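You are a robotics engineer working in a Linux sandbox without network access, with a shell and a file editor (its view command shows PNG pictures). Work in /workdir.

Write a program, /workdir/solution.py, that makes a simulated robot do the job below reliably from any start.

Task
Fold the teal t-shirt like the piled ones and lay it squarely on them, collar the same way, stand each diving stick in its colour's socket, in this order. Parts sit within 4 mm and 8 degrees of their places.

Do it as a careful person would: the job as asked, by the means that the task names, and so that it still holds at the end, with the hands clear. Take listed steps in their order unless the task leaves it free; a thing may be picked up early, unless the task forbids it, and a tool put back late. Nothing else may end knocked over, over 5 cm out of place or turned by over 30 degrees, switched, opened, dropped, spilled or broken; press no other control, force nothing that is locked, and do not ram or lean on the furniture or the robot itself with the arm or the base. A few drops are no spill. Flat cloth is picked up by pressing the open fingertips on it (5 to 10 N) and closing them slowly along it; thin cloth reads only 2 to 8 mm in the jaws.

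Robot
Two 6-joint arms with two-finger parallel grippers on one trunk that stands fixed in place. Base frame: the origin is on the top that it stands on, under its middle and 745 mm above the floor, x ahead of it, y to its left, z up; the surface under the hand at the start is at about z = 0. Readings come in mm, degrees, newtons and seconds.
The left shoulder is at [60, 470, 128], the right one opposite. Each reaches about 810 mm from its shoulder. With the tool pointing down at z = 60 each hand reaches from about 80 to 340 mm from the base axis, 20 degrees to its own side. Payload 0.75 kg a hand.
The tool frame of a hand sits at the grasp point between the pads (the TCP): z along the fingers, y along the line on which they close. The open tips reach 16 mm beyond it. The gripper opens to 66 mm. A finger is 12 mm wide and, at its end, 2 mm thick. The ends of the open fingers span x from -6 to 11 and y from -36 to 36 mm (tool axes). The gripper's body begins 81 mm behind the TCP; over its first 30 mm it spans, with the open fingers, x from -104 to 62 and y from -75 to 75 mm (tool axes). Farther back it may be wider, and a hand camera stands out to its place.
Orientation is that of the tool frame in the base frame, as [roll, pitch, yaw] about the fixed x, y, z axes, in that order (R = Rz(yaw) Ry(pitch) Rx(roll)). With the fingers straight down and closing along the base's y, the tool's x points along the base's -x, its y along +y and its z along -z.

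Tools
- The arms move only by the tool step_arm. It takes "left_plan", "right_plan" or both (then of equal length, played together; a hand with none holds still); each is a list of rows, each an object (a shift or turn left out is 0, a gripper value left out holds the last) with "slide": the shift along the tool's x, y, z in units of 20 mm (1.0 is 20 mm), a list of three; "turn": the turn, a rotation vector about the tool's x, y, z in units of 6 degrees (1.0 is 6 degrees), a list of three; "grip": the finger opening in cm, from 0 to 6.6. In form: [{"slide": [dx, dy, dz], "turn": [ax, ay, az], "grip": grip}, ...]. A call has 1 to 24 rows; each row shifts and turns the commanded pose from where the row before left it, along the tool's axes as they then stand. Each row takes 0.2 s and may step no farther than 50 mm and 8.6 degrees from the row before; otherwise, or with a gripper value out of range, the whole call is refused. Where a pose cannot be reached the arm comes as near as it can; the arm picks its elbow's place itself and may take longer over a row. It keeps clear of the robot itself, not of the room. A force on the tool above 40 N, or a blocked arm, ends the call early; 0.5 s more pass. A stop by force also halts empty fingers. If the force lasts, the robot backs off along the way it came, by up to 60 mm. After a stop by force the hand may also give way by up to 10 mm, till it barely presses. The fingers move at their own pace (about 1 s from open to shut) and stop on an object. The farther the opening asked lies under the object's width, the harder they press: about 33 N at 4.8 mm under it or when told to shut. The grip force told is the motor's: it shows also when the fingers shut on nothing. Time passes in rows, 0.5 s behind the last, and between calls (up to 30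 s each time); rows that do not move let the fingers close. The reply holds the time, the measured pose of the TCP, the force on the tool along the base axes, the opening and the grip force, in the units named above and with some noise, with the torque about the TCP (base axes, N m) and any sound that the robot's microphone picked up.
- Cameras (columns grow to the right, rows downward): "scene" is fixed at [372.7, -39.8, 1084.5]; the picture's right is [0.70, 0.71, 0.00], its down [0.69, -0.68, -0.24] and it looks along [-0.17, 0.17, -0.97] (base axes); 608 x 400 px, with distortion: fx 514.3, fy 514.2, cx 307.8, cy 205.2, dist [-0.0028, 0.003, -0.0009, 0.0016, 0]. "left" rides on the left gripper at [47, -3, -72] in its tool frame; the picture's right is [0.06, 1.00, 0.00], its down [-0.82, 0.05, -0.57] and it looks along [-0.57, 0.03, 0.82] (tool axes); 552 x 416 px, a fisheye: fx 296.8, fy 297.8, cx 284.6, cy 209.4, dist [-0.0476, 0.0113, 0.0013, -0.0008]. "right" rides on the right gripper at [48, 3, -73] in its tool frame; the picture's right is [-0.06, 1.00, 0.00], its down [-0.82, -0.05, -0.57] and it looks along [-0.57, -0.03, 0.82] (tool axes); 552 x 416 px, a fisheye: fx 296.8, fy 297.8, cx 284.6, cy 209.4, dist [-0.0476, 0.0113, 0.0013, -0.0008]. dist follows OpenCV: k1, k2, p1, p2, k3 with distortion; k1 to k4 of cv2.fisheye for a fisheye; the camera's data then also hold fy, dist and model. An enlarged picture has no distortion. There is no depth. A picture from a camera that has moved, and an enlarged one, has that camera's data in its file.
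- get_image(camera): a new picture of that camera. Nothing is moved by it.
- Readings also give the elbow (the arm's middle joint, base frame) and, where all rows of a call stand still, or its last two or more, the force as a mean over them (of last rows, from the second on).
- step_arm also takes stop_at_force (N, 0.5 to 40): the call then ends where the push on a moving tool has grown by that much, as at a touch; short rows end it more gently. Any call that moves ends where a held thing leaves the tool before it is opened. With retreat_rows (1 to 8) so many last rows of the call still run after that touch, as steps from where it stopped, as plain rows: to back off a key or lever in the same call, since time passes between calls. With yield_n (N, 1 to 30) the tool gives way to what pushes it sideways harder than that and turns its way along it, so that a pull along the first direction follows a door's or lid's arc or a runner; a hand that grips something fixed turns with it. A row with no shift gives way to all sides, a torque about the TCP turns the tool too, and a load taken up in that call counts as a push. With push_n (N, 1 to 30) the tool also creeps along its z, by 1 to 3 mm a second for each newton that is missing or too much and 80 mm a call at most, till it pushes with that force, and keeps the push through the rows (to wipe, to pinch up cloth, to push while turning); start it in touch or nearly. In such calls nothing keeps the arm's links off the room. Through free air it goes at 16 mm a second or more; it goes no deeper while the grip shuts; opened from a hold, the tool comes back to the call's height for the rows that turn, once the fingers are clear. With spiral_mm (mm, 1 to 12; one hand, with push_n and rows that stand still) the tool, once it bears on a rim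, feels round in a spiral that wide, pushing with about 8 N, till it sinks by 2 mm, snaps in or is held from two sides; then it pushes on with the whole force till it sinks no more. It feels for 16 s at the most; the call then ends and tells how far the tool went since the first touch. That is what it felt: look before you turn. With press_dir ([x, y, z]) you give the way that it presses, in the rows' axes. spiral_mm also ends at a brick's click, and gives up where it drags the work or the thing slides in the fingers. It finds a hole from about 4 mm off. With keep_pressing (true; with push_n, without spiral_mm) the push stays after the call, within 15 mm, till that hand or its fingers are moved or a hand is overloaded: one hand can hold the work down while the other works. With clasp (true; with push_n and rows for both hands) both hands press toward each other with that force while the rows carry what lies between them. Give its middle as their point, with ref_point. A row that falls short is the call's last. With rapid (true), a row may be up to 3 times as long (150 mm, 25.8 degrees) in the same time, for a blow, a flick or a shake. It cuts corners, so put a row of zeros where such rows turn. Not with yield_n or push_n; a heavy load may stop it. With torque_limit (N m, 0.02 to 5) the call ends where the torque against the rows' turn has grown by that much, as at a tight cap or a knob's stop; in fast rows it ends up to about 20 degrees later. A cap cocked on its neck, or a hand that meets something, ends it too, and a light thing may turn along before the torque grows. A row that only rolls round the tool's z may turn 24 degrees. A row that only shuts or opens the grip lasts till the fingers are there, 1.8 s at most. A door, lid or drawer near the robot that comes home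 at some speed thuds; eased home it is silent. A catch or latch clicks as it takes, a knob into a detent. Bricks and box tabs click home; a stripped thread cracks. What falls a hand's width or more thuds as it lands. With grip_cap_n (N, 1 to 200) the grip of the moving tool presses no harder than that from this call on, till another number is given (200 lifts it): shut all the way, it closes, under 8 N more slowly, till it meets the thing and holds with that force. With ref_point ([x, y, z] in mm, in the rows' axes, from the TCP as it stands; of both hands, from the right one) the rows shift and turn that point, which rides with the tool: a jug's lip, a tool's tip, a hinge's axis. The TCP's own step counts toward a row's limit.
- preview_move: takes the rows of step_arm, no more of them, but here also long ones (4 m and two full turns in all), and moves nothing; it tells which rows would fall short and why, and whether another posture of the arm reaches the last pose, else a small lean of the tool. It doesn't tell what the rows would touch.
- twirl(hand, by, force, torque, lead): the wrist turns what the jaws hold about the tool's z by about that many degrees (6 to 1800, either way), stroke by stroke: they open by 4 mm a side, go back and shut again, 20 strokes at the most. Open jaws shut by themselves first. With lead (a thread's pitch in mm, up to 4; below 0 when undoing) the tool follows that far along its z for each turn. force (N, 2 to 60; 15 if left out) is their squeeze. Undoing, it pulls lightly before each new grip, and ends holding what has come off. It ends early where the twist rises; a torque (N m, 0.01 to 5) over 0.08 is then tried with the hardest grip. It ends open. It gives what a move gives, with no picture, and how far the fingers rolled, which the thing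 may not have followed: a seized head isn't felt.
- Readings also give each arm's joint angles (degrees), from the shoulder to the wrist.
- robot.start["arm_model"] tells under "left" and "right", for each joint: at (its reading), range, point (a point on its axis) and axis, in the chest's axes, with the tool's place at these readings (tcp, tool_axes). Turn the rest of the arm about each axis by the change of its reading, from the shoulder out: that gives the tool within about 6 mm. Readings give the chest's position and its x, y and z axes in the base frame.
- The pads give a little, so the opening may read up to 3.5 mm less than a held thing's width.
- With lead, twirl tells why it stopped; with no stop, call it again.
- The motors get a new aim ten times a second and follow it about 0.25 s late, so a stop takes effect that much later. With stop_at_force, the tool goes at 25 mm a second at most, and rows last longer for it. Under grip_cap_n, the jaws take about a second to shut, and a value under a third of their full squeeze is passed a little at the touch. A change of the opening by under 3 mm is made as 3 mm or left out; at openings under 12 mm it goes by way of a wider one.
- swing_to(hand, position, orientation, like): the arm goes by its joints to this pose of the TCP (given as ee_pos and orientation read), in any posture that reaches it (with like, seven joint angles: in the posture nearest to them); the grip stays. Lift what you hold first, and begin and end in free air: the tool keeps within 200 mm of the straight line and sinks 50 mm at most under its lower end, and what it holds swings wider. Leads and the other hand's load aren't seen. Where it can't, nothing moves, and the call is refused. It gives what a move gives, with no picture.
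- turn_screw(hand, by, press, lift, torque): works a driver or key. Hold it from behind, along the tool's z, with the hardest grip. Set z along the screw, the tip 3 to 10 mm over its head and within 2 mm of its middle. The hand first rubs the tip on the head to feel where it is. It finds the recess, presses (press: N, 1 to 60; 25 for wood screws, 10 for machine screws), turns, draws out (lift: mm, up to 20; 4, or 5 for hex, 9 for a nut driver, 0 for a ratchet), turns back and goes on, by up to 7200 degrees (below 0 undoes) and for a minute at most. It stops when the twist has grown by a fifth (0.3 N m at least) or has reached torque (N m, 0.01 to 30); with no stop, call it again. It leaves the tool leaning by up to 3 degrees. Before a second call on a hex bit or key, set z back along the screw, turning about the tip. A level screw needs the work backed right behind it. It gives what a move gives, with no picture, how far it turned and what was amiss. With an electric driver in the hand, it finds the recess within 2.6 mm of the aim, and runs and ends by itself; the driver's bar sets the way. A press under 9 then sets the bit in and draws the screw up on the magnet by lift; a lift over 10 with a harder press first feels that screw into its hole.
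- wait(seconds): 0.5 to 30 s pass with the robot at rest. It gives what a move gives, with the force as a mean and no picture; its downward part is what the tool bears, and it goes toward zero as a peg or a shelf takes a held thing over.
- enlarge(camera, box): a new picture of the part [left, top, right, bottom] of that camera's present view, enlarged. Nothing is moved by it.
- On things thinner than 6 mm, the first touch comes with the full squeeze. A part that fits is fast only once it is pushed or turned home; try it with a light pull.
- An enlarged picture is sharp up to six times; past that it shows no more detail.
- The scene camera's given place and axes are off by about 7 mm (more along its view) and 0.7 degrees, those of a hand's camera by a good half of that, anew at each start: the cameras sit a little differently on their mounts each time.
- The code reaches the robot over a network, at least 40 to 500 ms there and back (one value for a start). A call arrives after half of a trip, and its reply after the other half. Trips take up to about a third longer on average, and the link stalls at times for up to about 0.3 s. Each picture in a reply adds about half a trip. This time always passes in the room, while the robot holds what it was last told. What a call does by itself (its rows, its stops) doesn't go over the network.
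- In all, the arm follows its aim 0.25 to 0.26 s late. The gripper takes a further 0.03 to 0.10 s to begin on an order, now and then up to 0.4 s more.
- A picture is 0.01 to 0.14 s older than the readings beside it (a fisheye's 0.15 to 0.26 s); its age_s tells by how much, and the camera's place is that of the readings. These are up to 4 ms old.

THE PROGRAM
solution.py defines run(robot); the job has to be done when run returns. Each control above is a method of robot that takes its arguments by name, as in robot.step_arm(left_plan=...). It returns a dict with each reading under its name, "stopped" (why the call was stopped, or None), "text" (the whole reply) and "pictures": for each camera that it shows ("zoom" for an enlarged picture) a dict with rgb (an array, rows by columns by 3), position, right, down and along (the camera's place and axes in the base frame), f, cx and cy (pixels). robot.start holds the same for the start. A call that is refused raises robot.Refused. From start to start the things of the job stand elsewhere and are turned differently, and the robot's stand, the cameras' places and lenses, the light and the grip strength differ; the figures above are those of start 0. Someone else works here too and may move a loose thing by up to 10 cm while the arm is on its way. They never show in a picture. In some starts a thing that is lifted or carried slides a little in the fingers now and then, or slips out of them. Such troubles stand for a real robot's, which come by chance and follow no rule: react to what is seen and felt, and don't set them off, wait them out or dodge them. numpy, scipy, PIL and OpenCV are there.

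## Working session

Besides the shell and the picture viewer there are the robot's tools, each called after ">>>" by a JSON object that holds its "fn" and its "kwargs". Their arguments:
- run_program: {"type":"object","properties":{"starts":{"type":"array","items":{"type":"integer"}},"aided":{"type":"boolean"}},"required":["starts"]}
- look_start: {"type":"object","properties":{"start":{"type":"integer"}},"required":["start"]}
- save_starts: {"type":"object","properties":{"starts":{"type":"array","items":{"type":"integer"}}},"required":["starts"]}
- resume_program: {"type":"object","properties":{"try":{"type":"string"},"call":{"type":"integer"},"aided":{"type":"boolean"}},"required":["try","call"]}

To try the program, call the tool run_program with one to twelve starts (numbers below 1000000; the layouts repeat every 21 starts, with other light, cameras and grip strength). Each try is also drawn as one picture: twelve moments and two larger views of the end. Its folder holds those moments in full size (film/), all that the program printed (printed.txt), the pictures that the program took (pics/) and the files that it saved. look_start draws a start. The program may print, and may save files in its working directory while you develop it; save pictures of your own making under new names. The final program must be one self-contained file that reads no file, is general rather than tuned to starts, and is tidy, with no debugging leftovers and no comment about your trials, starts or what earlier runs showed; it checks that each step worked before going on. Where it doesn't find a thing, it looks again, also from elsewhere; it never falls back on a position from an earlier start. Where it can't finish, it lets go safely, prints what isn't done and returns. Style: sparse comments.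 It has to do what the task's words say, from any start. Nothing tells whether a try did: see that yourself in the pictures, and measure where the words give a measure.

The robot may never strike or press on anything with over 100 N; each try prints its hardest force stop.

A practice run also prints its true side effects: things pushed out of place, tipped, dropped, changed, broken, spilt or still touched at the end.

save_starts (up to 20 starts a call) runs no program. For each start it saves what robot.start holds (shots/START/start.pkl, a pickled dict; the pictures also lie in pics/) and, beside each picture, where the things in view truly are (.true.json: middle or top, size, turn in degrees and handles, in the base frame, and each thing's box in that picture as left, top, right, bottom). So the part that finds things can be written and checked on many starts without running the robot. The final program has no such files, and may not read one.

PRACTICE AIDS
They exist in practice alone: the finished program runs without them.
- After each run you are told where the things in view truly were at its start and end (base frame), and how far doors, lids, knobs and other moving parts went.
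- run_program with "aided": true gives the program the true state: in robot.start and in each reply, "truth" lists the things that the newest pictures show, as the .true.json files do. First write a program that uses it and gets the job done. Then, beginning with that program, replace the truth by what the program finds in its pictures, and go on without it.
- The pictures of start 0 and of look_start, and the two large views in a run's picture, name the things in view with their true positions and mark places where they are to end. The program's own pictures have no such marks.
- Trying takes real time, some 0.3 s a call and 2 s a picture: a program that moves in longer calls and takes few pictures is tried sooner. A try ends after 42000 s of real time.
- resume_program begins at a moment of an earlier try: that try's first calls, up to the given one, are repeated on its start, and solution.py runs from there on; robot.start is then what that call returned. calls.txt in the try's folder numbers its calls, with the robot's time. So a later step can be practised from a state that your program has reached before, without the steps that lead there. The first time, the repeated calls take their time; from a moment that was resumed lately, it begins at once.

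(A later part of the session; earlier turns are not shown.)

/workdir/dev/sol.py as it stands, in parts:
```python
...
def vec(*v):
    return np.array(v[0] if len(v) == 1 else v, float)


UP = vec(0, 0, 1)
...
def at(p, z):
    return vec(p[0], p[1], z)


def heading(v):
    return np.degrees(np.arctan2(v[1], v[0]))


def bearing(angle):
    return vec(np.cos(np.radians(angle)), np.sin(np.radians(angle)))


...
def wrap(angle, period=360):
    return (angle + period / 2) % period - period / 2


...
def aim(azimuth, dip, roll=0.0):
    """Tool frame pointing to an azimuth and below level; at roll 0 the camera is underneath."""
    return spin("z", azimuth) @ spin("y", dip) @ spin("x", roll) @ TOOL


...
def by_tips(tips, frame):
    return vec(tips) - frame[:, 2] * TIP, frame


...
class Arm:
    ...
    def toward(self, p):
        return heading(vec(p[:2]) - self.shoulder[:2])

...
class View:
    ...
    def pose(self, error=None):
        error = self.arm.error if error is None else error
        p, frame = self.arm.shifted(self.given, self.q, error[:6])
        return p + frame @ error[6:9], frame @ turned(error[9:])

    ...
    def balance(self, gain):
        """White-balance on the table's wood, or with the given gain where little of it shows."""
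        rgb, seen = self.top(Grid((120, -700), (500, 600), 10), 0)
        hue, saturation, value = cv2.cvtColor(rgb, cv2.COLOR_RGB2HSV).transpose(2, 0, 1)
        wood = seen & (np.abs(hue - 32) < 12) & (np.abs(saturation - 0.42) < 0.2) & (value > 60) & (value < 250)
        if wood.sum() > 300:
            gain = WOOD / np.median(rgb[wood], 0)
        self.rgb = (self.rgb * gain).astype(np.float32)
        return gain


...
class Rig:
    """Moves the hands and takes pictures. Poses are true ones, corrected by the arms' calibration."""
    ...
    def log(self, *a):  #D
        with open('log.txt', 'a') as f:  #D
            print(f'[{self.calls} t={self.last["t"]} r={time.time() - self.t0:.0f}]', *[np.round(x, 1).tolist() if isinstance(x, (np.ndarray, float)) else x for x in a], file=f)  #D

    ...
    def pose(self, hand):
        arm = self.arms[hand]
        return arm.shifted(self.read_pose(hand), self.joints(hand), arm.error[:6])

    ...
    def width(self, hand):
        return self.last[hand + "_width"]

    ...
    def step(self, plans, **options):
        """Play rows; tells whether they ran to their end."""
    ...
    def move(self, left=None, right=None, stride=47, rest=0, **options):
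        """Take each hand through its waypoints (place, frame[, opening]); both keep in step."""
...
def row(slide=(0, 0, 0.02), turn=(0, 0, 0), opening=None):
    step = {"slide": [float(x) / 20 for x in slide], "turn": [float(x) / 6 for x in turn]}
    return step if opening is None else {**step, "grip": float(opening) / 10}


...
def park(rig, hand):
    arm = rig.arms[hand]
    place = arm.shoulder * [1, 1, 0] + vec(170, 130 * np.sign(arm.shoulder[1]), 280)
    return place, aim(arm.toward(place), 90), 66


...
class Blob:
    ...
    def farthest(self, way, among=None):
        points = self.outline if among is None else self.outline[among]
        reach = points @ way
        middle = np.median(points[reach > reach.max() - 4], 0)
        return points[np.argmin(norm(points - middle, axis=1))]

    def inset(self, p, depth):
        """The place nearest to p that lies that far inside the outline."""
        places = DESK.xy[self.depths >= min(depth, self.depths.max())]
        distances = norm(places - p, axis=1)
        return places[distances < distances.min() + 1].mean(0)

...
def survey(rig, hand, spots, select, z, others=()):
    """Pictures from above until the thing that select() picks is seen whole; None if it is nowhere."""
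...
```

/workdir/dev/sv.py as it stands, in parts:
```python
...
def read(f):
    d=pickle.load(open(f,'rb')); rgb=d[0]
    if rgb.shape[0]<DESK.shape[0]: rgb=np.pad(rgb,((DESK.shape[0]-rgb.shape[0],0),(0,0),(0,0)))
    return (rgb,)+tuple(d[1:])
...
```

```bash
cd /workdir/dev; cat fake2.py | head -60; cat sol.py
```

```text
"""kinematic dry run with a crude renderer (sticks, sockets, pile, optional cloth polygon)"""
import sys,os,pickle,json,importlib; sys.path.insert(0,'/workdir/dev')
import sol; from sol import *
from scipy.spatial.transform import Rotation as Rot
SOCK={'purple':(-50,-25),'green':(-50,25),'pink':(0,-25),'yellow':(0,25),'blue':(50,-25),'red':(50,25)}
RGB={'pink':(200,100,145),'red':(150,35,30),'yellow':(200,160,30),'green':(50,115,60),'blue':(45,70,140),'purple':(95,55,135),'teal':(45,100,110)}
class Fake:
    class Refused(Exception): pass
    def __init__(s,k):
        s.start=pickle.load(open(f'/workdir/shots/{k%21}/start.pkl','rb')); s.c=dict(s.start); s.arms={h:Arm(h,s.start) for h in('left','right')}
        s.T={t['name']:t for c in('scene','left','right') for t in json.load(open(f'/workdir/shots/{k%21}/pics/000_{c}.true.json'))['things']}
        s.start['truth']=list(s.T.values()); s.cloth=None; s.rel={}; s.held=0
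        for h in s.arms:
            p=s.start['pictures'][h]; P,R=s.pose(h); s.rel[h]=(R.T@(vec(p['position'])-P),R.T@np.column_stack([p[k] for k in('right','down','along')]))
    def pose(s,h): return vec(s.c[h+'_ee_pos']),Rot.from_euler('xyz',s.c[h+'_orientation'],degrees=True).as_matrix()
    def step_arm(s,**k):
        c=s.c=dict(s.c); c['stopped']=None
        for h,arm in s.arms.items():
            rows=k.get(h+'_plan')
            if not rows: continue
            assert len(rows)<=24
            p,R=s.pose(h); q=np.delete(c[h+'_joint angles'],2); m=3 if k.get('rapid') else 1
            for r in rows:
                d=vec(r.get('slide',[0,0,0]))*20; w=vec(r.get('turn',[0,0,0]))*6
                assert norm(d)<=50*m and norm(w)<=8.6*m,(d,w)
                p=p+R@d; R=R@turned(w); e=arm.inverse((p,R),q)
                if e is None: print('  no ik',h,p.round())
                else:
                    if np.abs(e-q).max()>45: print('  jump',h,q.round(),e.round())
                    q=e
                low=min((p+R@vec(x,y,z))[2] for x,y,z in[(-104,75,-81),(-104,-75,-81),(62,75,-81),(62,-75,-81),(0,0,16)])
                if low<-1: print('  low',h,p.round(),round(low))
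                if 'grip' in r and r['grip']>1 and c[h+'_width']<4 and (h=='right'): s.releases=getattr(s,'releases',0)+1
                if 'grip' in r: c[h+'_width']=max(3 if s.cloth is not None else 16,r['grip']*10)
            if 'push_n' in k: p=p-UP*(42 if 'spiral_mm' in k else max(0,min(40,(p+R[:,2]*16)[2]-3)))
            c[h+'_ee_pos']=p.tolist(); c[h+'_orientation']=Rot.from_matrix(R).as_euler('xyz',degrees=True).tolist(); c[h+'_joint angles']=np.insert(q,2,0).tolist(); n=len(rows)
        (p0,R0),(p1,R1)=s.pose('left'),s.pose('right'); box=vec([(x,y,z) for x in(-104,-20,62) for y in(-75,0,75) for z in(-81,-111)]+[(0,0,16)])
        gap=clearance((p0,R0),p1+box@R1.T,20)
        if gap<15: print('  hands near',round(gap),p0.round(),p1.round())
        c['text']=''; c['t']=round(c['t']+.7+.2*n,1); return c
    def swing_to(s,hand,position,orientation,like):
        c=s.c=dict(s.c); c[hand+'_ee_pos']=position; c[hand+'_orientation']=orientation; c[hand+'_joint angles']=like; print('  swing'); return c
    def wait(s,seconds): return s.c
    def get_image(s,camera):
        p=dict(s.start['pictures'][camera]); P,R=s.pose(camera); p['position']=P+R@s.rel[camera][0]; F=R@s.rel[camera][1]
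        for i,k in enumerate(('right','down','along')): p[k]=F[:,i]
        im=np.zeros((416,552,3),np.uint8); im[:]=(155,125,90); p['rgb']=im; v=View(p,s.arms[camera],np.zeros(6),(P,R)); a=np.radians(np.arange(0,360,30))
        def solid(X,col,hull=True):
            u=v.pixels(X,v.given); u=cv2.convexHull(u.astype(np.float32)) if hull else u; cv2.fillPoly(im,[(u*16).astype(np.int32)],col,cv2.LINE_AA,4)
        dense=lambda Q:np.vstack([np.linspace(x,y,8) for x,y in zip(Q,np.roll(Q,-1,0))])
        solid(dense(vec([[565,-900,0],[565,900,0],[1500,900,0],[1500,-900,0]])),(250,225,200),False)
        t=s.T['folded white t-shirt']; u=at(bearing(t['yaw']-90),0); n=vec(-u[1],u[0],0); C=at(t['centre'],42)
        solid(dense(vec([C+u*x+n*y for x,y in[(-90,-94),(-114,-45),(-100,0),(-114,45),(-90,94),(114,94),(114,-94)]])),(160,158,155),False); solid([C+u*45+vec(np.cos(x),np.sin(x),0)*42 for x in a],(190,148,55))
        if s.cloth is not None: solid(dense(vec([at(x,56 if getattr(s,'done',0) else 4) for x in s.cloth(s)])),RGB['teal'],False)
        S=vec(s.T['diving stick stand']['centre'])
        for c in SOCK:
            C=vec(s.T[c+' diving stick']['centre']); solid(np.vstack([C+[0,e,0]+np.outer(np.cos(a),[9,0,0])+np.outer(np.sin(a),[0,0,8]) for e in(-60,60)]),RGB[c])
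            ring=lambda r,z:np.column_stack([S[0]+SOCK[c][0]+r*np.cos(a),S[1]+SOCK[c][1]+r*np.sin(a),0*a+z])
            solid(np.vstack([ring(15,8),ring(15,36)]),RGB[c]); solid(ring(10,36),(15,15,15))
        return {'pictures':{camera:p},'truth':s.start['truth']}
"""Fold the teal t-shirt onto the pile, then stand the diving sticks in their sockets.

Lengths are in mm, angles in degrees, places in the robot's base frame.
"""
import itertools

import cv2
import numpy as np
from scipy.ndimage import map_coordinates
from scipy.optimize import least_squares
from scipy.spatial.distance import cdist
from scipy.spatial.transform import Rotation
import os, pickle, time  #D


class Trouble(Exception):
    """A step that could not be carried out."""


# ---------------------------------------------------------------- geometry

def vec(*v):
    return np.array(v[0] if len(v) == 1 else v, float)


UP = vec(0, 0, 1)
TOOL = vec([[0, 0, 1], [0, 1, 0], [-1, 0, 0]])
TIP = 16.0
norm = np.linalg.norm


def unit(v):
    return vec(v) / (norm(v) + 1e-12)


def at(p, z):
    return vec(p[0], p[1], z)


def heading(v):
    return np.degrees(np.arctan2(v[1], v[0]))


def bearing(angle):
    return vec(np.cos(np.radians(angle)), np.sin(np.radians(angle)))


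def left_of(v):
    return vec(-v[1], v[0])


def wrap(angle, period=360):
    return (angle + period / 2) % period - period / 2


def spin(axis, angle):
    c, s = np.cos(np.radians(angle)), np.sin(np.radians(angle))
    if axis == "x":
        return np.array([[1, 0, 0], [0, c, -s], [0, s, c]])
    if axis == "y":
        return np.array([[c, 0, s], [0, 1, 0], [-s, 0, c]])
    return np.array([[c, -s, 0], [s, c, 0], [0, 0, 1]])


def turned(rotvec):
    return cv2.Rodrigues(np.radians(rotvec))[0]


def turn_between(a, b):
    """Rotation vector from frame a to frame b, in the axes of a."""
    return np.degrees(cv2.Rodrigues(a.T @ b)[0].ravel())


def aim(azimuth, dip, roll=0.0):
    """Tool frame pointing to an azimuth and below level; at roll 0 the camera is underneath."""
    return spin("z", azimuth) @ spin("y", dip) @ spin("x", roll) @ TOOL


def blend(a, b, t):
    return a[0] + (b[0] - a[0]) * t, a[1] @ turned(turn_between(a[1], b[1]) * t)


def along_path(poses, t):
    i = min(int(t * (len(poses) - 1)), len(poses) - 2)
    return blend(poses[i], poses[i + 1], t * (len(poses) - 1) - i)


def by_tips(tips, frame):
    return vec(tips) - frame[:, 2] * TIP, frame


def tips_of(pose):
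    return pose[0] + pose[1][:, 2] * TIP


class Frame:
    """A place and a direction on the table; s runs along the direction and w to its left."""

    def __init__(self, origin, angle):
        self.origin, self.angle = vec(origin[:2]), float(angle)
        self.axes = vec(bearing(angle), bearing(angle + 90))

    def place(self, s, w):
        return self.origin + vec(s, w) @ self.axes

    def places(self, points):
        return self.origin + vec(points) @ self.axes

    def local(self, points):
        return (vec(points)[..., :2] - self.origin) @ self.axes.T


# ---------------------------------------------------------------- arms

def clearance(pose, points, opening):
    """Least distance of the points from the gripper's body and fingers."""
    x, y, z = ((points - pose[0]) @ pose[1]).T
    y, back = np.abs(y), np.clip(-z + TIP, 0, 97) / 97
    body = np.maximum.reduce([-104 - x, x - 62, y - 75, z + 81, -260 - z])
    camera = np.maximum.reduce([np.abs(x - 47) - 18, y - 20, np.abs(z + 76) - 16])
    fingers = np.maximum.reduce([np.abs(x - 2) - 9 - 16 * back, y - opening / 2 - 3 - 40 * back,
                                 opening / 2 - 8 - y, z - TIP, -81 - z])
    return min(body.min(), camera.min(), fingers.min() + 8)


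HULL = vec([(x, y, z) for z in (-81, -125) for x in (-104, -50, 5, 62) for y in (-75, -38, 0, 38, 75)
            if x in (-104, 62) or abs(y) == 75]
           + [(x * i + 2, y * j, z) for x, y, z in ((10, 32, -20), (15, 50, -55), (50, 50, -200))
              for i in (1, -1) for j in (1, -1)] + [(65, 20, -64), (65, -20, -64)])


def hull_of(places, frames):
    return places[..., None, :] + HULL @ np.swapaxes(frames, -1, -2)


class Arm:
    """Kinematics of one arm. `error` holds its joint offsets and its camera's mounting error."""

    UPPER, FORE, HAND, BEND = 305.9, 300.0, 199.7, 11.3
    LOW = vec(-172, -101, 6, -172, -101, -172)
    HIGH = vec(172, 67, 174, 172, 122, 172)
    LEEWAY = sorted(itertools.product(range(-60, 61, 4), range(-80, 81, 10)), key=lambda o: abs(o[0]) + abs(o[1]))

    def __init__(self, name, start):
        self.name = name
        self.shoulder = vec(start["chest position"]) + start["arm_model"][name]["point"][1]
        self.mirror = np.diag([1.0, -1.0 if name == "left" else 1.0, 1.0])
        self.error = np.zeros(12)

    def forward(self, q):
        base, lean = spin("z", q[0]), np.radians(q[1] + self.BEND)
        fore = base @ spin("y", q[1] + q[2] - 90)
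        frame = fore @ spin("x", q[3]) @ spin("y", q[4]) @ spin("x", q[5]) @ TOOL
        p = base @ vec(np.sin(lean), 0, np.cos(lean)) * self.UPPER
        p += fore[:, 0] * self.FORE + frame[:, 2] * self.HAND
        return self.shoulder + self.mirror @ p, self.mirror @ frame @ self.mirror

    def solve(self, places, frames):
        """Joint angles of stacked poses with the wrist bent either way, and which of these are in range."""
        frames = self.mirror @ frames @ self.mirror
        x, y, z = ((places - self.shoulder) @ self.mirror - frames[..., 2] * self.HAND).T
        r, waist = np.hypot(x, y), np.arctan2(y, x)
        d = np.hypot(r, z)
        lean = np.arctan2(r, z) - np.arccos(np.clip(
            (self.UPPER ** 2 + d * d - self.FORE ** 2) / (2 * self.UPPER * d), -1, 1))
        rise = np.arctan2(z - self.UPPER * np.cos(lean), r - self.UPPER * np.sin(lean))
        cw, sw, cr, sr = np.cos(waist), np.sin(waist), np.cos(rise), np.sin(rise)
        fore = vec([[cw * cr, sw * cr, sr], [-sw, cw, 0 * r], [-cw * sr, -sw * sr, cr]]).transpose(2, 0, 1)
        m = (fore @ frames @ TOOL.T).transpose(1, 2, 0)
        lean -= np.radians(self.BEND)
        q = np.degrees([[waist, lean, np.pi / 2 - lean - rise, np.arctan2(s * m[1, 0], -s * m[2, 0]),
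                         s * np.arccos(np.clip(m[0, 0], -1, 1)), np.arctan2(s * m[0, 1], s * m[0, 2])]
                        for s in (1, -1)]).transpose(0, 2, 1)
        return q, ((q >= self.LOW) & (q <= self.HIGH)).all(2) & (110 < d) & (d < self.UPPER + self.FORE - 9) & (r > 60)

    def inverse(self, pose, near=np.zeros(6)):
        q, ok = self.solve(pose[0][None], pose[1][None])
        return min(q[ok], key=lambda q: np.abs(q - near)[3:] @ [2, 1, 1], default=None)

    def shifted(self, pose, q, offsets):
        """A pose that rides on the tool at joint angles q, once these are changed by offsets."""
        (p0, f0), (p1, f1) = self.forward(q), self.forward(q + offsets)
        return p1 + f1 @ f0.T @ (pose[0] - p0), f1 @ f0.T @ pose[1]

    def toward(self, p):
        return heading(vec(p[:2]) - self.shoulder[:2])

    def distance(self, p):
        return norm(vec(p[:2]) - self.shoulder[:2])

    def comfortable(self, places, frames):
        """Joint angles of stacked poses, and which of them leave some room at every joint."""
        q, ok = self.solve(places, frames)
        plain = np.abs(q[..., 3]).argmin(0), np.arange(len(places))
        q, ok = q[plain], ok[plain]
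        _, _, elbow, roll, bend, twist = np.abs(q).T
        return q, ok & (elbow < 166) & (bend < 118) & (twist < 160) & ((bend > 18) | (roll < 8))

    def room(self, places, frames):
        """How far the hand and the forearm keep from the mast, and the hand from the arm's own foot."""
        hull = hull_of(places, frames)
        mast = norm(hull[..., :2], axis=-1) - np.where(hull[..., 2] < 130, 48, 22)
        foot = norm(hull[..., :2] - self.shoulder[:2], axis=-1) - np.where(hull[..., 2] < 200, 62, 0)
        tips, body = ((places + frames[..., 2] * z - at(self.shoulder, 0))[..., None, :] for z in (TIP, -100))
        spare = np.minimum(norm(body[..., :2], axis=-1) - 170 - np.minimum(norm((tips - body)[..., :2], axis=-1) / 2, 27),
                           norm(tips[..., :2], axis=-1) - 145)
        low = 8 + 2 * spare + 3 * np.maximum(body[..., 2] - 155, 0)
        wrist = (places - frames[..., 2] * self.HAND - self.shoulder)[..., None, :2]
        forearm = norm(self.shoulder[:2] + wrist * np.linspace(0.6, 1, 11)[:, None], axis=-1) - 60
        return np.concatenate([mast, foot, low, forearm], -1).min(-1)

    def easy(self, pose, room=40):
        return self.comfortable(pose[0][None], pose[1][None])[1][0] and self.room(*pose) > room

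    def reaches(self, pose):
        out = at(bearing(self.toward(pose[0])), 0)
        return self.inverse((pose[0] - out * 10, pose[1])) is not None and self.room(pose[0] + out * 10, pose[1]) > 0

    def nearest(self, pose, near):
        """The pose itself or, out of reach, one that leans and shifts as little as it must; and its joints."""
        out = at(bearing(self.toward(pose[0])), 0)
        for lean, shift in self.LEEWAY:
            option = pose[0] + out * shift, turned(np.cross(UP, out) * lean) @ pose[1]
            q = self.inverse(option, near)
            if q is not None:
                return option, q
        raise Trouble(f"the {self.name} hand cannot reach {pose[0].round()}")

    def route(self, q, start, end):
        """Poses from start to end: straight where the joints and the mast allow it, else in a bow or by the joints."""
        steps = np.linspace(0, 1, int(4 + norm(end[0] - start[0]) / 20 + norm(turn_between(start[1], end[1])) / 5))[1:]
        places, frames = (vec(part) for part in zip(*(blend(start, end, t) for t in steps)))
        needed = min(30, self.room(*start) - 4, self.room(*end) - 4)
        for bow in (0, 50, 100, 150):
            bowed = places + np.outer(np.sin(steps * np.pi), (bow, 0, 0))
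            if self.room(bowed, frames).min() < needed:
                continue
            now = q
            for i, (options, ok) in enumerate(zip(*(np.swapaxes(a, 0, 1) for a in self.solve(bowed, frames)))):
                step = min(options[ok], key=lambda o: np.abs(o - now).max(), default=None)
                if step is not None and (np.abs(step - now).max() < 30 or max(abs(now[4]), abs(step[4])) < 12):
                    now = step
< truncated lines 303-1562 >
            twist = np.angle(np.vdot(old - old.mean(), new - new.mean())) if len(both) > 1 else 0.0
            for colour, p in self.holes.items():
                moved = (complex(*p) - old.mean()) * np.exp(1j * twist) + new.mean()
                self.holes[colour] = vec(moved.real, moved.imag)
        self.holes.update(seen)

    def mouths(self, view, radius):
        seen = {c: socket_mouth(view, c, self.holes.get(c, self.stand()), radius) for c in STICKS if c not in self.standing}
        return {c: p for c, p in seen.items() if p is not None}

    def stand(self):
        return np.mean(list(self.holes.values()), 0) if self.holes else vec(270, 350)

    def find_socket(self, colour):
        for roll, shift in ((0, (0, 0)), (60, (0, 0)), (0, (60, 0)), (0, (0, -110)), (0, (0, 110)), (0, (-60, 0))):
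            view = look_at(self.rig, "left", at(self.holes.get(colour, self.stand()) + shift, SOCKET_TOP), 290,
                           roll=roll, lowest=200)
            seen = self.mouths(view, 150) if view is not None else {}
            self.note_sockets(seen)
            if colour in seen:
                return True
        return False

    def find_stick(self, colour):
        """Look at a lying stick from above, searching the table if it is not where it was."""
        spots = [self.lying[colour][0]] * 2 if colour in self.lying else []
        spots += [self.stand() + (90, 0), (420, 330), (420, 130), (280, 520), (400, -30), (200, 250), (200, 130),
                  (130, 330), (400, -200)]
        for i, spot in enumerate(spots):
            for _ in range(2):
                view = look_at(self.rig, "left", at(spot, STICK_AXIS), 270 if i < 2 else 340, roll=50 * (i == 1), lowest=180)
                if view is None or colour not in self.note_sticks(view):
                    break
                if norm(self.lying[colour][0] - spot) < 70:
                    return True
                spot = self.lying[colour][0]
        return False

    def upright(self, colour, held, foot, points):
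        """Clearance and tool frame of the best way to stand the held stick in its socket."""
        best = (-np.inf, None)
        for azimuth in range(-180, 180, 10):
            frame = spin("z", azimuth) @ held
            low, high = ((at(self.holes[colour], z) - frame @ foot, frame) for z in (4, 150))
            if self.arm.easy(low, -5) and self.arm.inverse(high) is not None:
                score = (min(clearance(low, points, STICK_OPENING), self.arm.room(*low), 20)
                         - np.abs(self.arm.inverse(low)[[3, 5]]).sum() / 60 - 8 * (not self.arm.easy(high, 10)))
                best = max(best, (score, frame), key=lambda option: option[0])
        return best

    def plan(self, colour):
        """Grasp near one end with the fingers leaning along the stick, so that they lean when it stands too."""
        middle, along = self.lying[colour]
        points, options = self.obstacles(colour), []
        for top, dip in itertools.product((along, -along), (45, 55, 65, 75)):
            pose = by_tips(at(middle + top * (GRIP_FROM_MIDDLE - 5), 5), aim(heading(-top), dip))
            if self.arm.easy(pose, 10) and self.arm.easy((pose[0] + UP * 60, pose[1]), 10):
                foot = pose[1].T @ (at(middle - top * STICK_LENGTH / 2, STICK_AXIS) - pose[0])
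                score, _ = self.upright(colour, aim(0, dip + 90), foot, points)
                options.append((min(score, clearance(pose, points, STICK_OPENING)) - (dip - 45) / 5, top, pose))
        self.rig.log('plan', colour, [round(o[0]) if np.isfinite(o[0]) else None for o in options])  #D
        best = max(options, key=lambda option: option[0], default=[-np.inf])
        return best[1:] if np.isfinite(best[0]) else None

    def holding(self):
        return 10 < self.rig.width("left") < 24

    def still_there(self, colour, top):
        """Whether the end of the stick that is about to be grasped shows where it was seen."""
        view, end = self.rig.look("left"), self.lying[colour][0] + top * STICK_LENGTH / 2
        shares = []
        for ahead, heights in ((0, (5, 8, 11)), (22, (0, 2, 4))):
            rgb, seen = view.sample(vec([[at(end + top * ahead + left_of(top) * w, z) for w in range(-4, 5, 2)] for z in heights]))
            shares.append((coloured(rgb, colour, 0.75) & seen).mean())
        self.rig.log('  there', colour, vec(shares) * 100)  #D
        return shares[0] > 0.4 > shares[1]

    def pick(self, colour, wary):
        """Returns the held stick's foot and direction in the tool's axes; None if it was not taken."""
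        rig, plan = self.rig, self.plan(colour)
        if plan is None:
            return None
        top, (p, frame) = plan
        rig.move(left=[(at(p, 190), frame, STICK_OPENING), (p + UP * 14, frame)])
        rig.settle(2.5, 2, left=(p + UP * 14, frame))
        rig.state('over', ['left'])  #D
        if wary and not self.still_there(colour, top):
            rig.move(left=(at(p, 170), frame))
            return None
        for _ in range(3):
            rig.step({"left": [row()] * 7}, push_n=6, press_dir=(frame.T @ -UP).tolist())
            rig.state('touch', ['left'])  #D
            if rig.tips("left")[2] < 12:
                break
        rig.grip(["left"], 0, 1)
        rig.state('shut', ['left'])  #D
        p, frame = rig.pose("left")
        level = unit(np.cross(frame[:, 1], UP))
        axis = frame.T @ level * np.sign(level[:2] @ top)
        foot = frame.T @ (at(self.lying[colour][0] - top * STICK_LENGTH / 2, rig.tips("left")[2] + 1) - p) * [1, 0, 1]
        if not self.holding():
            rig.grip(["left"], STICK_OPENING, 1)
        rig.move(left=(at(p, 170), frame))
        rig.state('lifted', ['left'])  #D
        return (foot, axis) if self.holding() else None

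    def hover(self, colour, foot, axis):
        """Hold the stick upright beside its socket and see where both are; a doubtful sight is taken anew.

        Returns the tool's frame and the stick's foot and axis; no frame if the stick has slid or the socket is lost.
        """
        rig = self.rig
        for aside in (22, 36 + 8j, 24 - 14j, 22):
            side = unit(vec(0, 1, 0) - axis * axis[1])
            frame = self.upright(colour, vec(np.cross(side, axis), side, axis), foot, self.obstacles(colour))[1]
            if frame is None:
                break
            here, off = rig.pose("left"), complex(*unit(frame[:2] @ (vec(-47, 0, 72) + foot))) * aside
            goal = at(self.holes[colour] + (off.real, off.imag), 142) - frame @ foot, frame
            rig.move(left=[(at(here[0], max(here[0][2], 250)), here[1]), (goal[0] + UP * 15, frame), goal])
            rig.settle(4, 2, left=goal)
            rig.state('high', ['left'])  #D
            if not self.holding():
                break
            view, (p, now) = rig.look("left"), rig.pose("left")
            end, lean = stick_in_hand(view, p + now @ foot, now @ axis)
            rig.log('  in hand', end - p - now @ foot, np.degrees(norm(lean - now @ axis)), stick_in_hand.ends)  #D
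            mouth = socket_mouth(view, colour, self.holes[colour])
            mouth = socket_mouth(view, colour, self.holes[colour], 140) if mouth is None else mouth
            rig.log('  mouth', None if mouth is None else mouth - self.holes[colour], socket_mouth.fit)  #D
            if mouth is not None:
                shift = norm(mouth - self.holes[colour])
                self.note_sockets({colour: mouth})
                if shift < 10 and norm(end - p - now @ foot) < 7 and np.degrees(norm(lean - now @ axis)) < 3:
                    foot, axis = now.T @ (end - p), now.T @ lean
                    return turned(np.degrees(np.cross(frame @ axis, UP))) @ frame, foot, axis
        return None, foot, axis

    def insert(self, colour, foot, axis):
        rig = self.rig
        for _ in range(3):
            frame, foot, axis = self.hover(colour, foot, axis)
            if frame is None:
                break
            sight = frame @ (foot - (47, 0, -72))
            for _ in range(2):
                goal = at(self.holes[colour], SOCKET_TOP + 8) - frame @ foot, frame
                rig.move(left=(goal[0] + UP * 6, frame))
                rig.settle(1.0, 3, left=goal)
                self.log_hover(colour, goal, foot)  #D
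                height = rim = self.press(frame, foot)
                if SOCKET_TOP - 10 < rim and self.holding():
                    rig.step({"left": [row((0, 0, 0))] * 4}, push_n=6, spiral_mm=6, press_dir=(frame.T @ -UP).tolist())
                    rig.log('  spiral', rig.last['text'][-420:].replace('\n', ' '))  #D
                    height = self.press(frame, foot)
                if not self.holding():
                    return False
                if height < 17:
                    p, now = rig.pose("left")
                    rig.grip(["left"], STICK_OPENING, 1)
                    rig.move(left=[(p - now[:, 2] * 40 + UP * 10, now), (at(p - now[:, 2] * 50, 220), now)])
                    return True
                if height < SOCKET_TOP - 10:
                    break
                foot = foot - frame.T @ sight / sight[2] * np.clip(rim - SOCKET_TOP, -8, 8)
            rig.move(left=(rig.pose("left")[0] + UP * 60, frame))
        self.lay_down(colour)
        return False

    def log_hover(self, colour, goal, foot):  #D
        rig = self.rig  #D
        if not rig.truth: return  #D
        rig.look('left')  #D
        SOCK = {'purple': (-50, -25), 'green': (-50, 25), 'pink': (0, -25), 'yellow': (0, 25), 'blue': (50, -25), 'red': (50, 25)}  #D
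        st, t = rig.truth['diving stick stand'], rig.truth[colour + ' diving stick']  #D
        p, now = rig.pose('left')  #D
        rig.log('  low', 'off', (p + now @ foot) - at(self.holes[colour], SOCKET_TOP), 'TRUE', t['centre'][:2] - vec(st['centre'][:2]) - spin('z', wrap(st['yaw'], 90))[:2, :2] @ SOCK[colour], t['foot_top_z'][0] - 36, 'tilt', t['tilt'], 'cam', unit((now @ (vec(47, 0, -72) - foot))[:2]))  #D

    def press(self, frame, foot):
        """Press the held stick gently down till it sinks no more; returns the height of its foot."""
        height = np.inf
        for _ in range(5):
            self.rig.step({"left": [row()] * 8}, push_n=5, press_dir=(frame.T @ -UP).tolist())
            p, now = self.rig.pose("left")
            before, height = height, (p + now @ foot)[2]
            self.rig.log('  pressed', height, 'xy', (p + now @ foot)[:2], self.rig.force('left'), self.rig.width('left'))  #D
            if height < 9 or height > before - 2:
                break
        return height

    def lay_down(self, colour):
        """Put a stick that is still in the hand back where it lay."""
        rig = self.rig
        plan = self.plan(colour) if self.holding() else None
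        if plan is not None:
            p, frame = plan[1]
            here = rig.pose("left")
            rig.move(left=[(at(here[0], 260), here[1]), (at(p, 200), frame), (p + UP * 25, frame)])
            rig.step({"left": [row()] * 12}, push_n=3, press_dir=(frame.T @ -UP).tolist())
            rig.grip(["left"], STICK_OPENING, 1)
            rig.move(left=(at(p, 190), frame))

    def check(self):
        """Forget the sticks whose tops do not show above their sockets."""
        unseen = set(self.standing)
        for roll in (0, 60, -60):
            view = look_at(self.rig, "left", at(self.stand(), 100), 230, roll=roll, lowest=220) if unseen else None
            for colour in list(unseen) if view is not None else []:
                grid = Grid(self.holes[colour] - 14, self.holes[colour] + 14, 1)
                mask, disc = coloured(view.top(grid, STICK_LENGTH + 6)[0], colour, 0.75), grid.disc(10)
                cover = cv2.filter2D(mask.astype(np.float32), -1, disc / disc.sum())[5:-5, 5:-5].max()
                self.rig.log('check', colour, float(cover) * 100)  #D
                if cover > 0.9:
                    unseen.remove(colour)
        self.standing -= unseen

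    def stand_up(self, colour):
        for tries_left in (2, 1, 0):
            known = colour in self.holes and tries_left == 2
            if not (known or self.find_socket(colour)) or not self.find_stick(colour):
                return
            held = self.pick(colour, wary=tries_left > 0)
            if held is not None and self.insert(colour, *held):
                self.standing.add(colour)
                self.lying.pop(colour)
                return

    def run(self):
        for _ in range(3):
            for colour in ("pink", "yellow", "green", "purple", "red", "blue"):
                if colour not in self.standing:
                    self.stand_up(colour)
            self.check()
            if len(self.standing) == len(STICKS):
                return
            if time.time() - self.rig.t0 > 8500: break  #D
        raise Trouble("not standing in their sockets: the " + ", ".join(set(STICKS) - self.standing) + " stick")


# ---------------------------------------------------------------- the job

def stand_clear(rig):
    """Open the fingers and take both hands out of the way."""
    for hand in ("right", "left"):
        p, frame = rig.pose(hand)
        if rig.width(hand) < 30:
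            rig.grip([hand], 40, 1)
        rig.move(**{hand: [(at(p, max(p[2], 240)), frame), park(rig, hand)]})


def run(robot):
    rig, marks, shirt = Rig(robot), {}, None
    V.update(VARIANTS.get(int(os.getcwd().split('start')[-1]) % 21, {})); rig.log(V)  #D
    for part in ("t-shirt", "diving sticks"):
        try:
            marks = marks or calibrate(rig)
            if part == "t-shirt":
                shirt = ShirtJob(rig, marks)
                shirt.run()
            else:
                StickJob(rig, marks, shirt and shirt.pile).run()
        except (Trouble, robot.Refused) as trouble:
            rig.log('TROUBLE', trouble)  #D
            print(f"Not done ({part}): {trouble}")
        except Exception as e:  #D
            import traceback; rig.log(traceback.format_exc()); print('EXC', repr(e)[:100], [(x.name, x.lineno) for x in traceback.extract_tb(e.__traceback__)][-2:])  #D
        stand_clear(rig)
    rig.log('END', [(n, t.get('centre'), t.get('tilt')) for n, t in rig.truth.items()])  #D


VARIANTS = {k: dict(half=h, comb=c, first=f, line=l, ahead=a, over=o) for k, (h, c, f, l, a, o) in {  #D
    0: (-1, 35, (40, 100), (70, 72), (0, 25), 42), 3: (1, 35, (100, 40), (72, 70), (25, 0), 42),  #D
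    4: (-1, 0, (70, 70), (70, 70), (25, 25), 42), 5: (1, 35, (70, 70), (70, 70), (0, 0), 42),  #D
    7: (1, 35, (0, 70), (62, 72), (25, 25), 34), 10: (-1, 35, (70, 0), (72, 62), (25, 25), 34),  #D
    11: (1, 0, (100, 40), (72, 70), (0, 25), 42), 12: (-1, 35, (40, 100), (70, 72), (25, 0), 42),  #D
    13: (-1, 35, (70, 70), (74, 74), (0, 0), 34), 14: (1, 35, (70, 70), (74, 74), (25, 25), 34),  #D
    17: (1, 35, (130, 0), (74, 62), (0, 40), 42), 20: (-1, 35, (0, 130), (62, 74), (40, 0), 42)}.items()}  #D
```

```bash
cd /workdir/dev; cat build.py
cat > x_grip.py <<'E'


def run(robot):
    rig = Rig(robot)
    k = int(os.getcwd().split('start')[-1])
    rig.move(left=park(rig, "left"), right=park(rig, "right"))
    rig.move(left=(vec(250, 330, 280), aim(-40, 90), 66))
    shirt = survey(rig, "right", [(330, -430), (330, -200)], pick_shirt, 5, [(300, 0)])
    arm = rig.arms["right"]
    h = "right"
    for n in range(7):
        try:
            m = (n + k) % 7
            way = bearing(-150 + 50 * n)
            edge = shirt.farthest(way)
            tips = at(shirt.inset(edge, 26), 12)
            az = min((heading(way) + 90, heading(way) - 90), key=lambda a: abs(wrap(a - arm.toward(tips))))
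            frame = aim(az, 90)
            p, _ = by_tips(tips, frame)
            opening = 30
            rig.move(right=[(at(p, 130), frame, opening), (p + UP * 20, frame), (p, frame)])
            down = dict(push_n=6, press_dir=[0, 0, 1])
            push = [row()] * 7
            steps = lambda seq: [row(((-1) ** i, 0, 0), opening=opening * i / 4) for i in seq]
            st = lambda tag: rig.log('P', m, tag, rig.width(h), rig.last[h + '_grasp_force'], 'z', round(rig.tips(h)[2]), rig.last['stopped'])
            if m in (0, 2, 6):
                rig.step({h: push + steps((3, 2, 1, 0))}, **down)
            elif m == 1:
                rig.step({h: push + steps((3, 2, 1, 0))}, grip_cap_n=25, **down)
            elif m == 3:
                rig.step({h: push + steps((0,)) + [row((0, 0, 0))] * 3}, grip_cap_n=25, **down)
            elif m == 4:
                rig.step({h: push + steps((0,)) + [row((0, 0, 0))] * 3}, **down)
            elif m == 5:
                rig.step({h: push + steps((0,)) + [row((0, 0, 0))] * 3}, grip_cap_n=7, **down)
            st('shut')
            if m == 2:
                rig.step({h: [row((0, 0, 0), opening=0)]}, grip_cap_n=25)
            elif m == 5:
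                rig.step({h: [row((0, 0, 0), opening=0)]}, grip_cap_n=200)
            elif m == 6:
                rig.step({h: [row((1, 0, 0), opening=rig.width(h)), row((-1, 0, 0), opening=0)]})
            else:
                rig.step({h: [row((0, 0, 0))] * 2})
            st('then')
            here = rig.pose(h)[0]
            rig.move(right=(here + UP * 45, frame))
            st('lift')
            rig.move(right=(here + UP * 12, frame))
            rig.step({h: [row(opening=35), row((0, 0, -30)), row((0, 0, -45))]}, grip_cap_n=200)
        except Exception as e:
            import traceback; rig.log(traceback.format_exc()); print('EXC', repr(e)[:100])
E
python - <<'E'
import re
p='/workdir/dev/src/a_core.py'; s=open(p).read()
s=s.replace("(np.abs(saturation - 0.42) < 0.2) & (value > 60) & (value < 250)","(np.abs(saturation - 0.42) < 0.2) & (value > 20) & (value < 250)")
open(p,'w').write(s)
E
python build.py x_grip.py; tail -5 ../solution.py
```

```text
"""build.py [final] : joins src/*.py into solution.py; lines tagged #D are for development, #F for the final file"""
import sys,glob,re
final='final' in sys.argv; extra=[a for a in sys.argv[1:] if a.endswith('.py')]
src=''.join(open(f).read() for f in sorted(glob.glob('/workdir/dev/src/*.py'))+extra)
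out=[]
for l in src.split('\n'):
    if l.endswith('#D'):
        if not final: out.append(l)
    elif l.endswith('#F'):
        if final: out.append(l[:-2].rstrip())
    else: out.append(l)
txt='\n'.join(out)
if final: txt=re.sub(r'\n{3,}(?=[ ]+\S)','\n\n',re.sub(r'\n{4,}','\n\n\n',txt))
open('/workdir/solution.py','w').write(txt)
if not final: open('/workdir/dev/sol.py','w').write(txt)
            st('lift')
            rig.move(right=(here + UP * 12, frame))
            rig.step({h: [row(opening=35), row((0, 0, -30)), row((0, 0, -45))]}, grip_cap_n=200)
        except Exception as e:
            import traceback; rig.log(traceback.format_exc()); print('EXC', repr(e)[:100])
```

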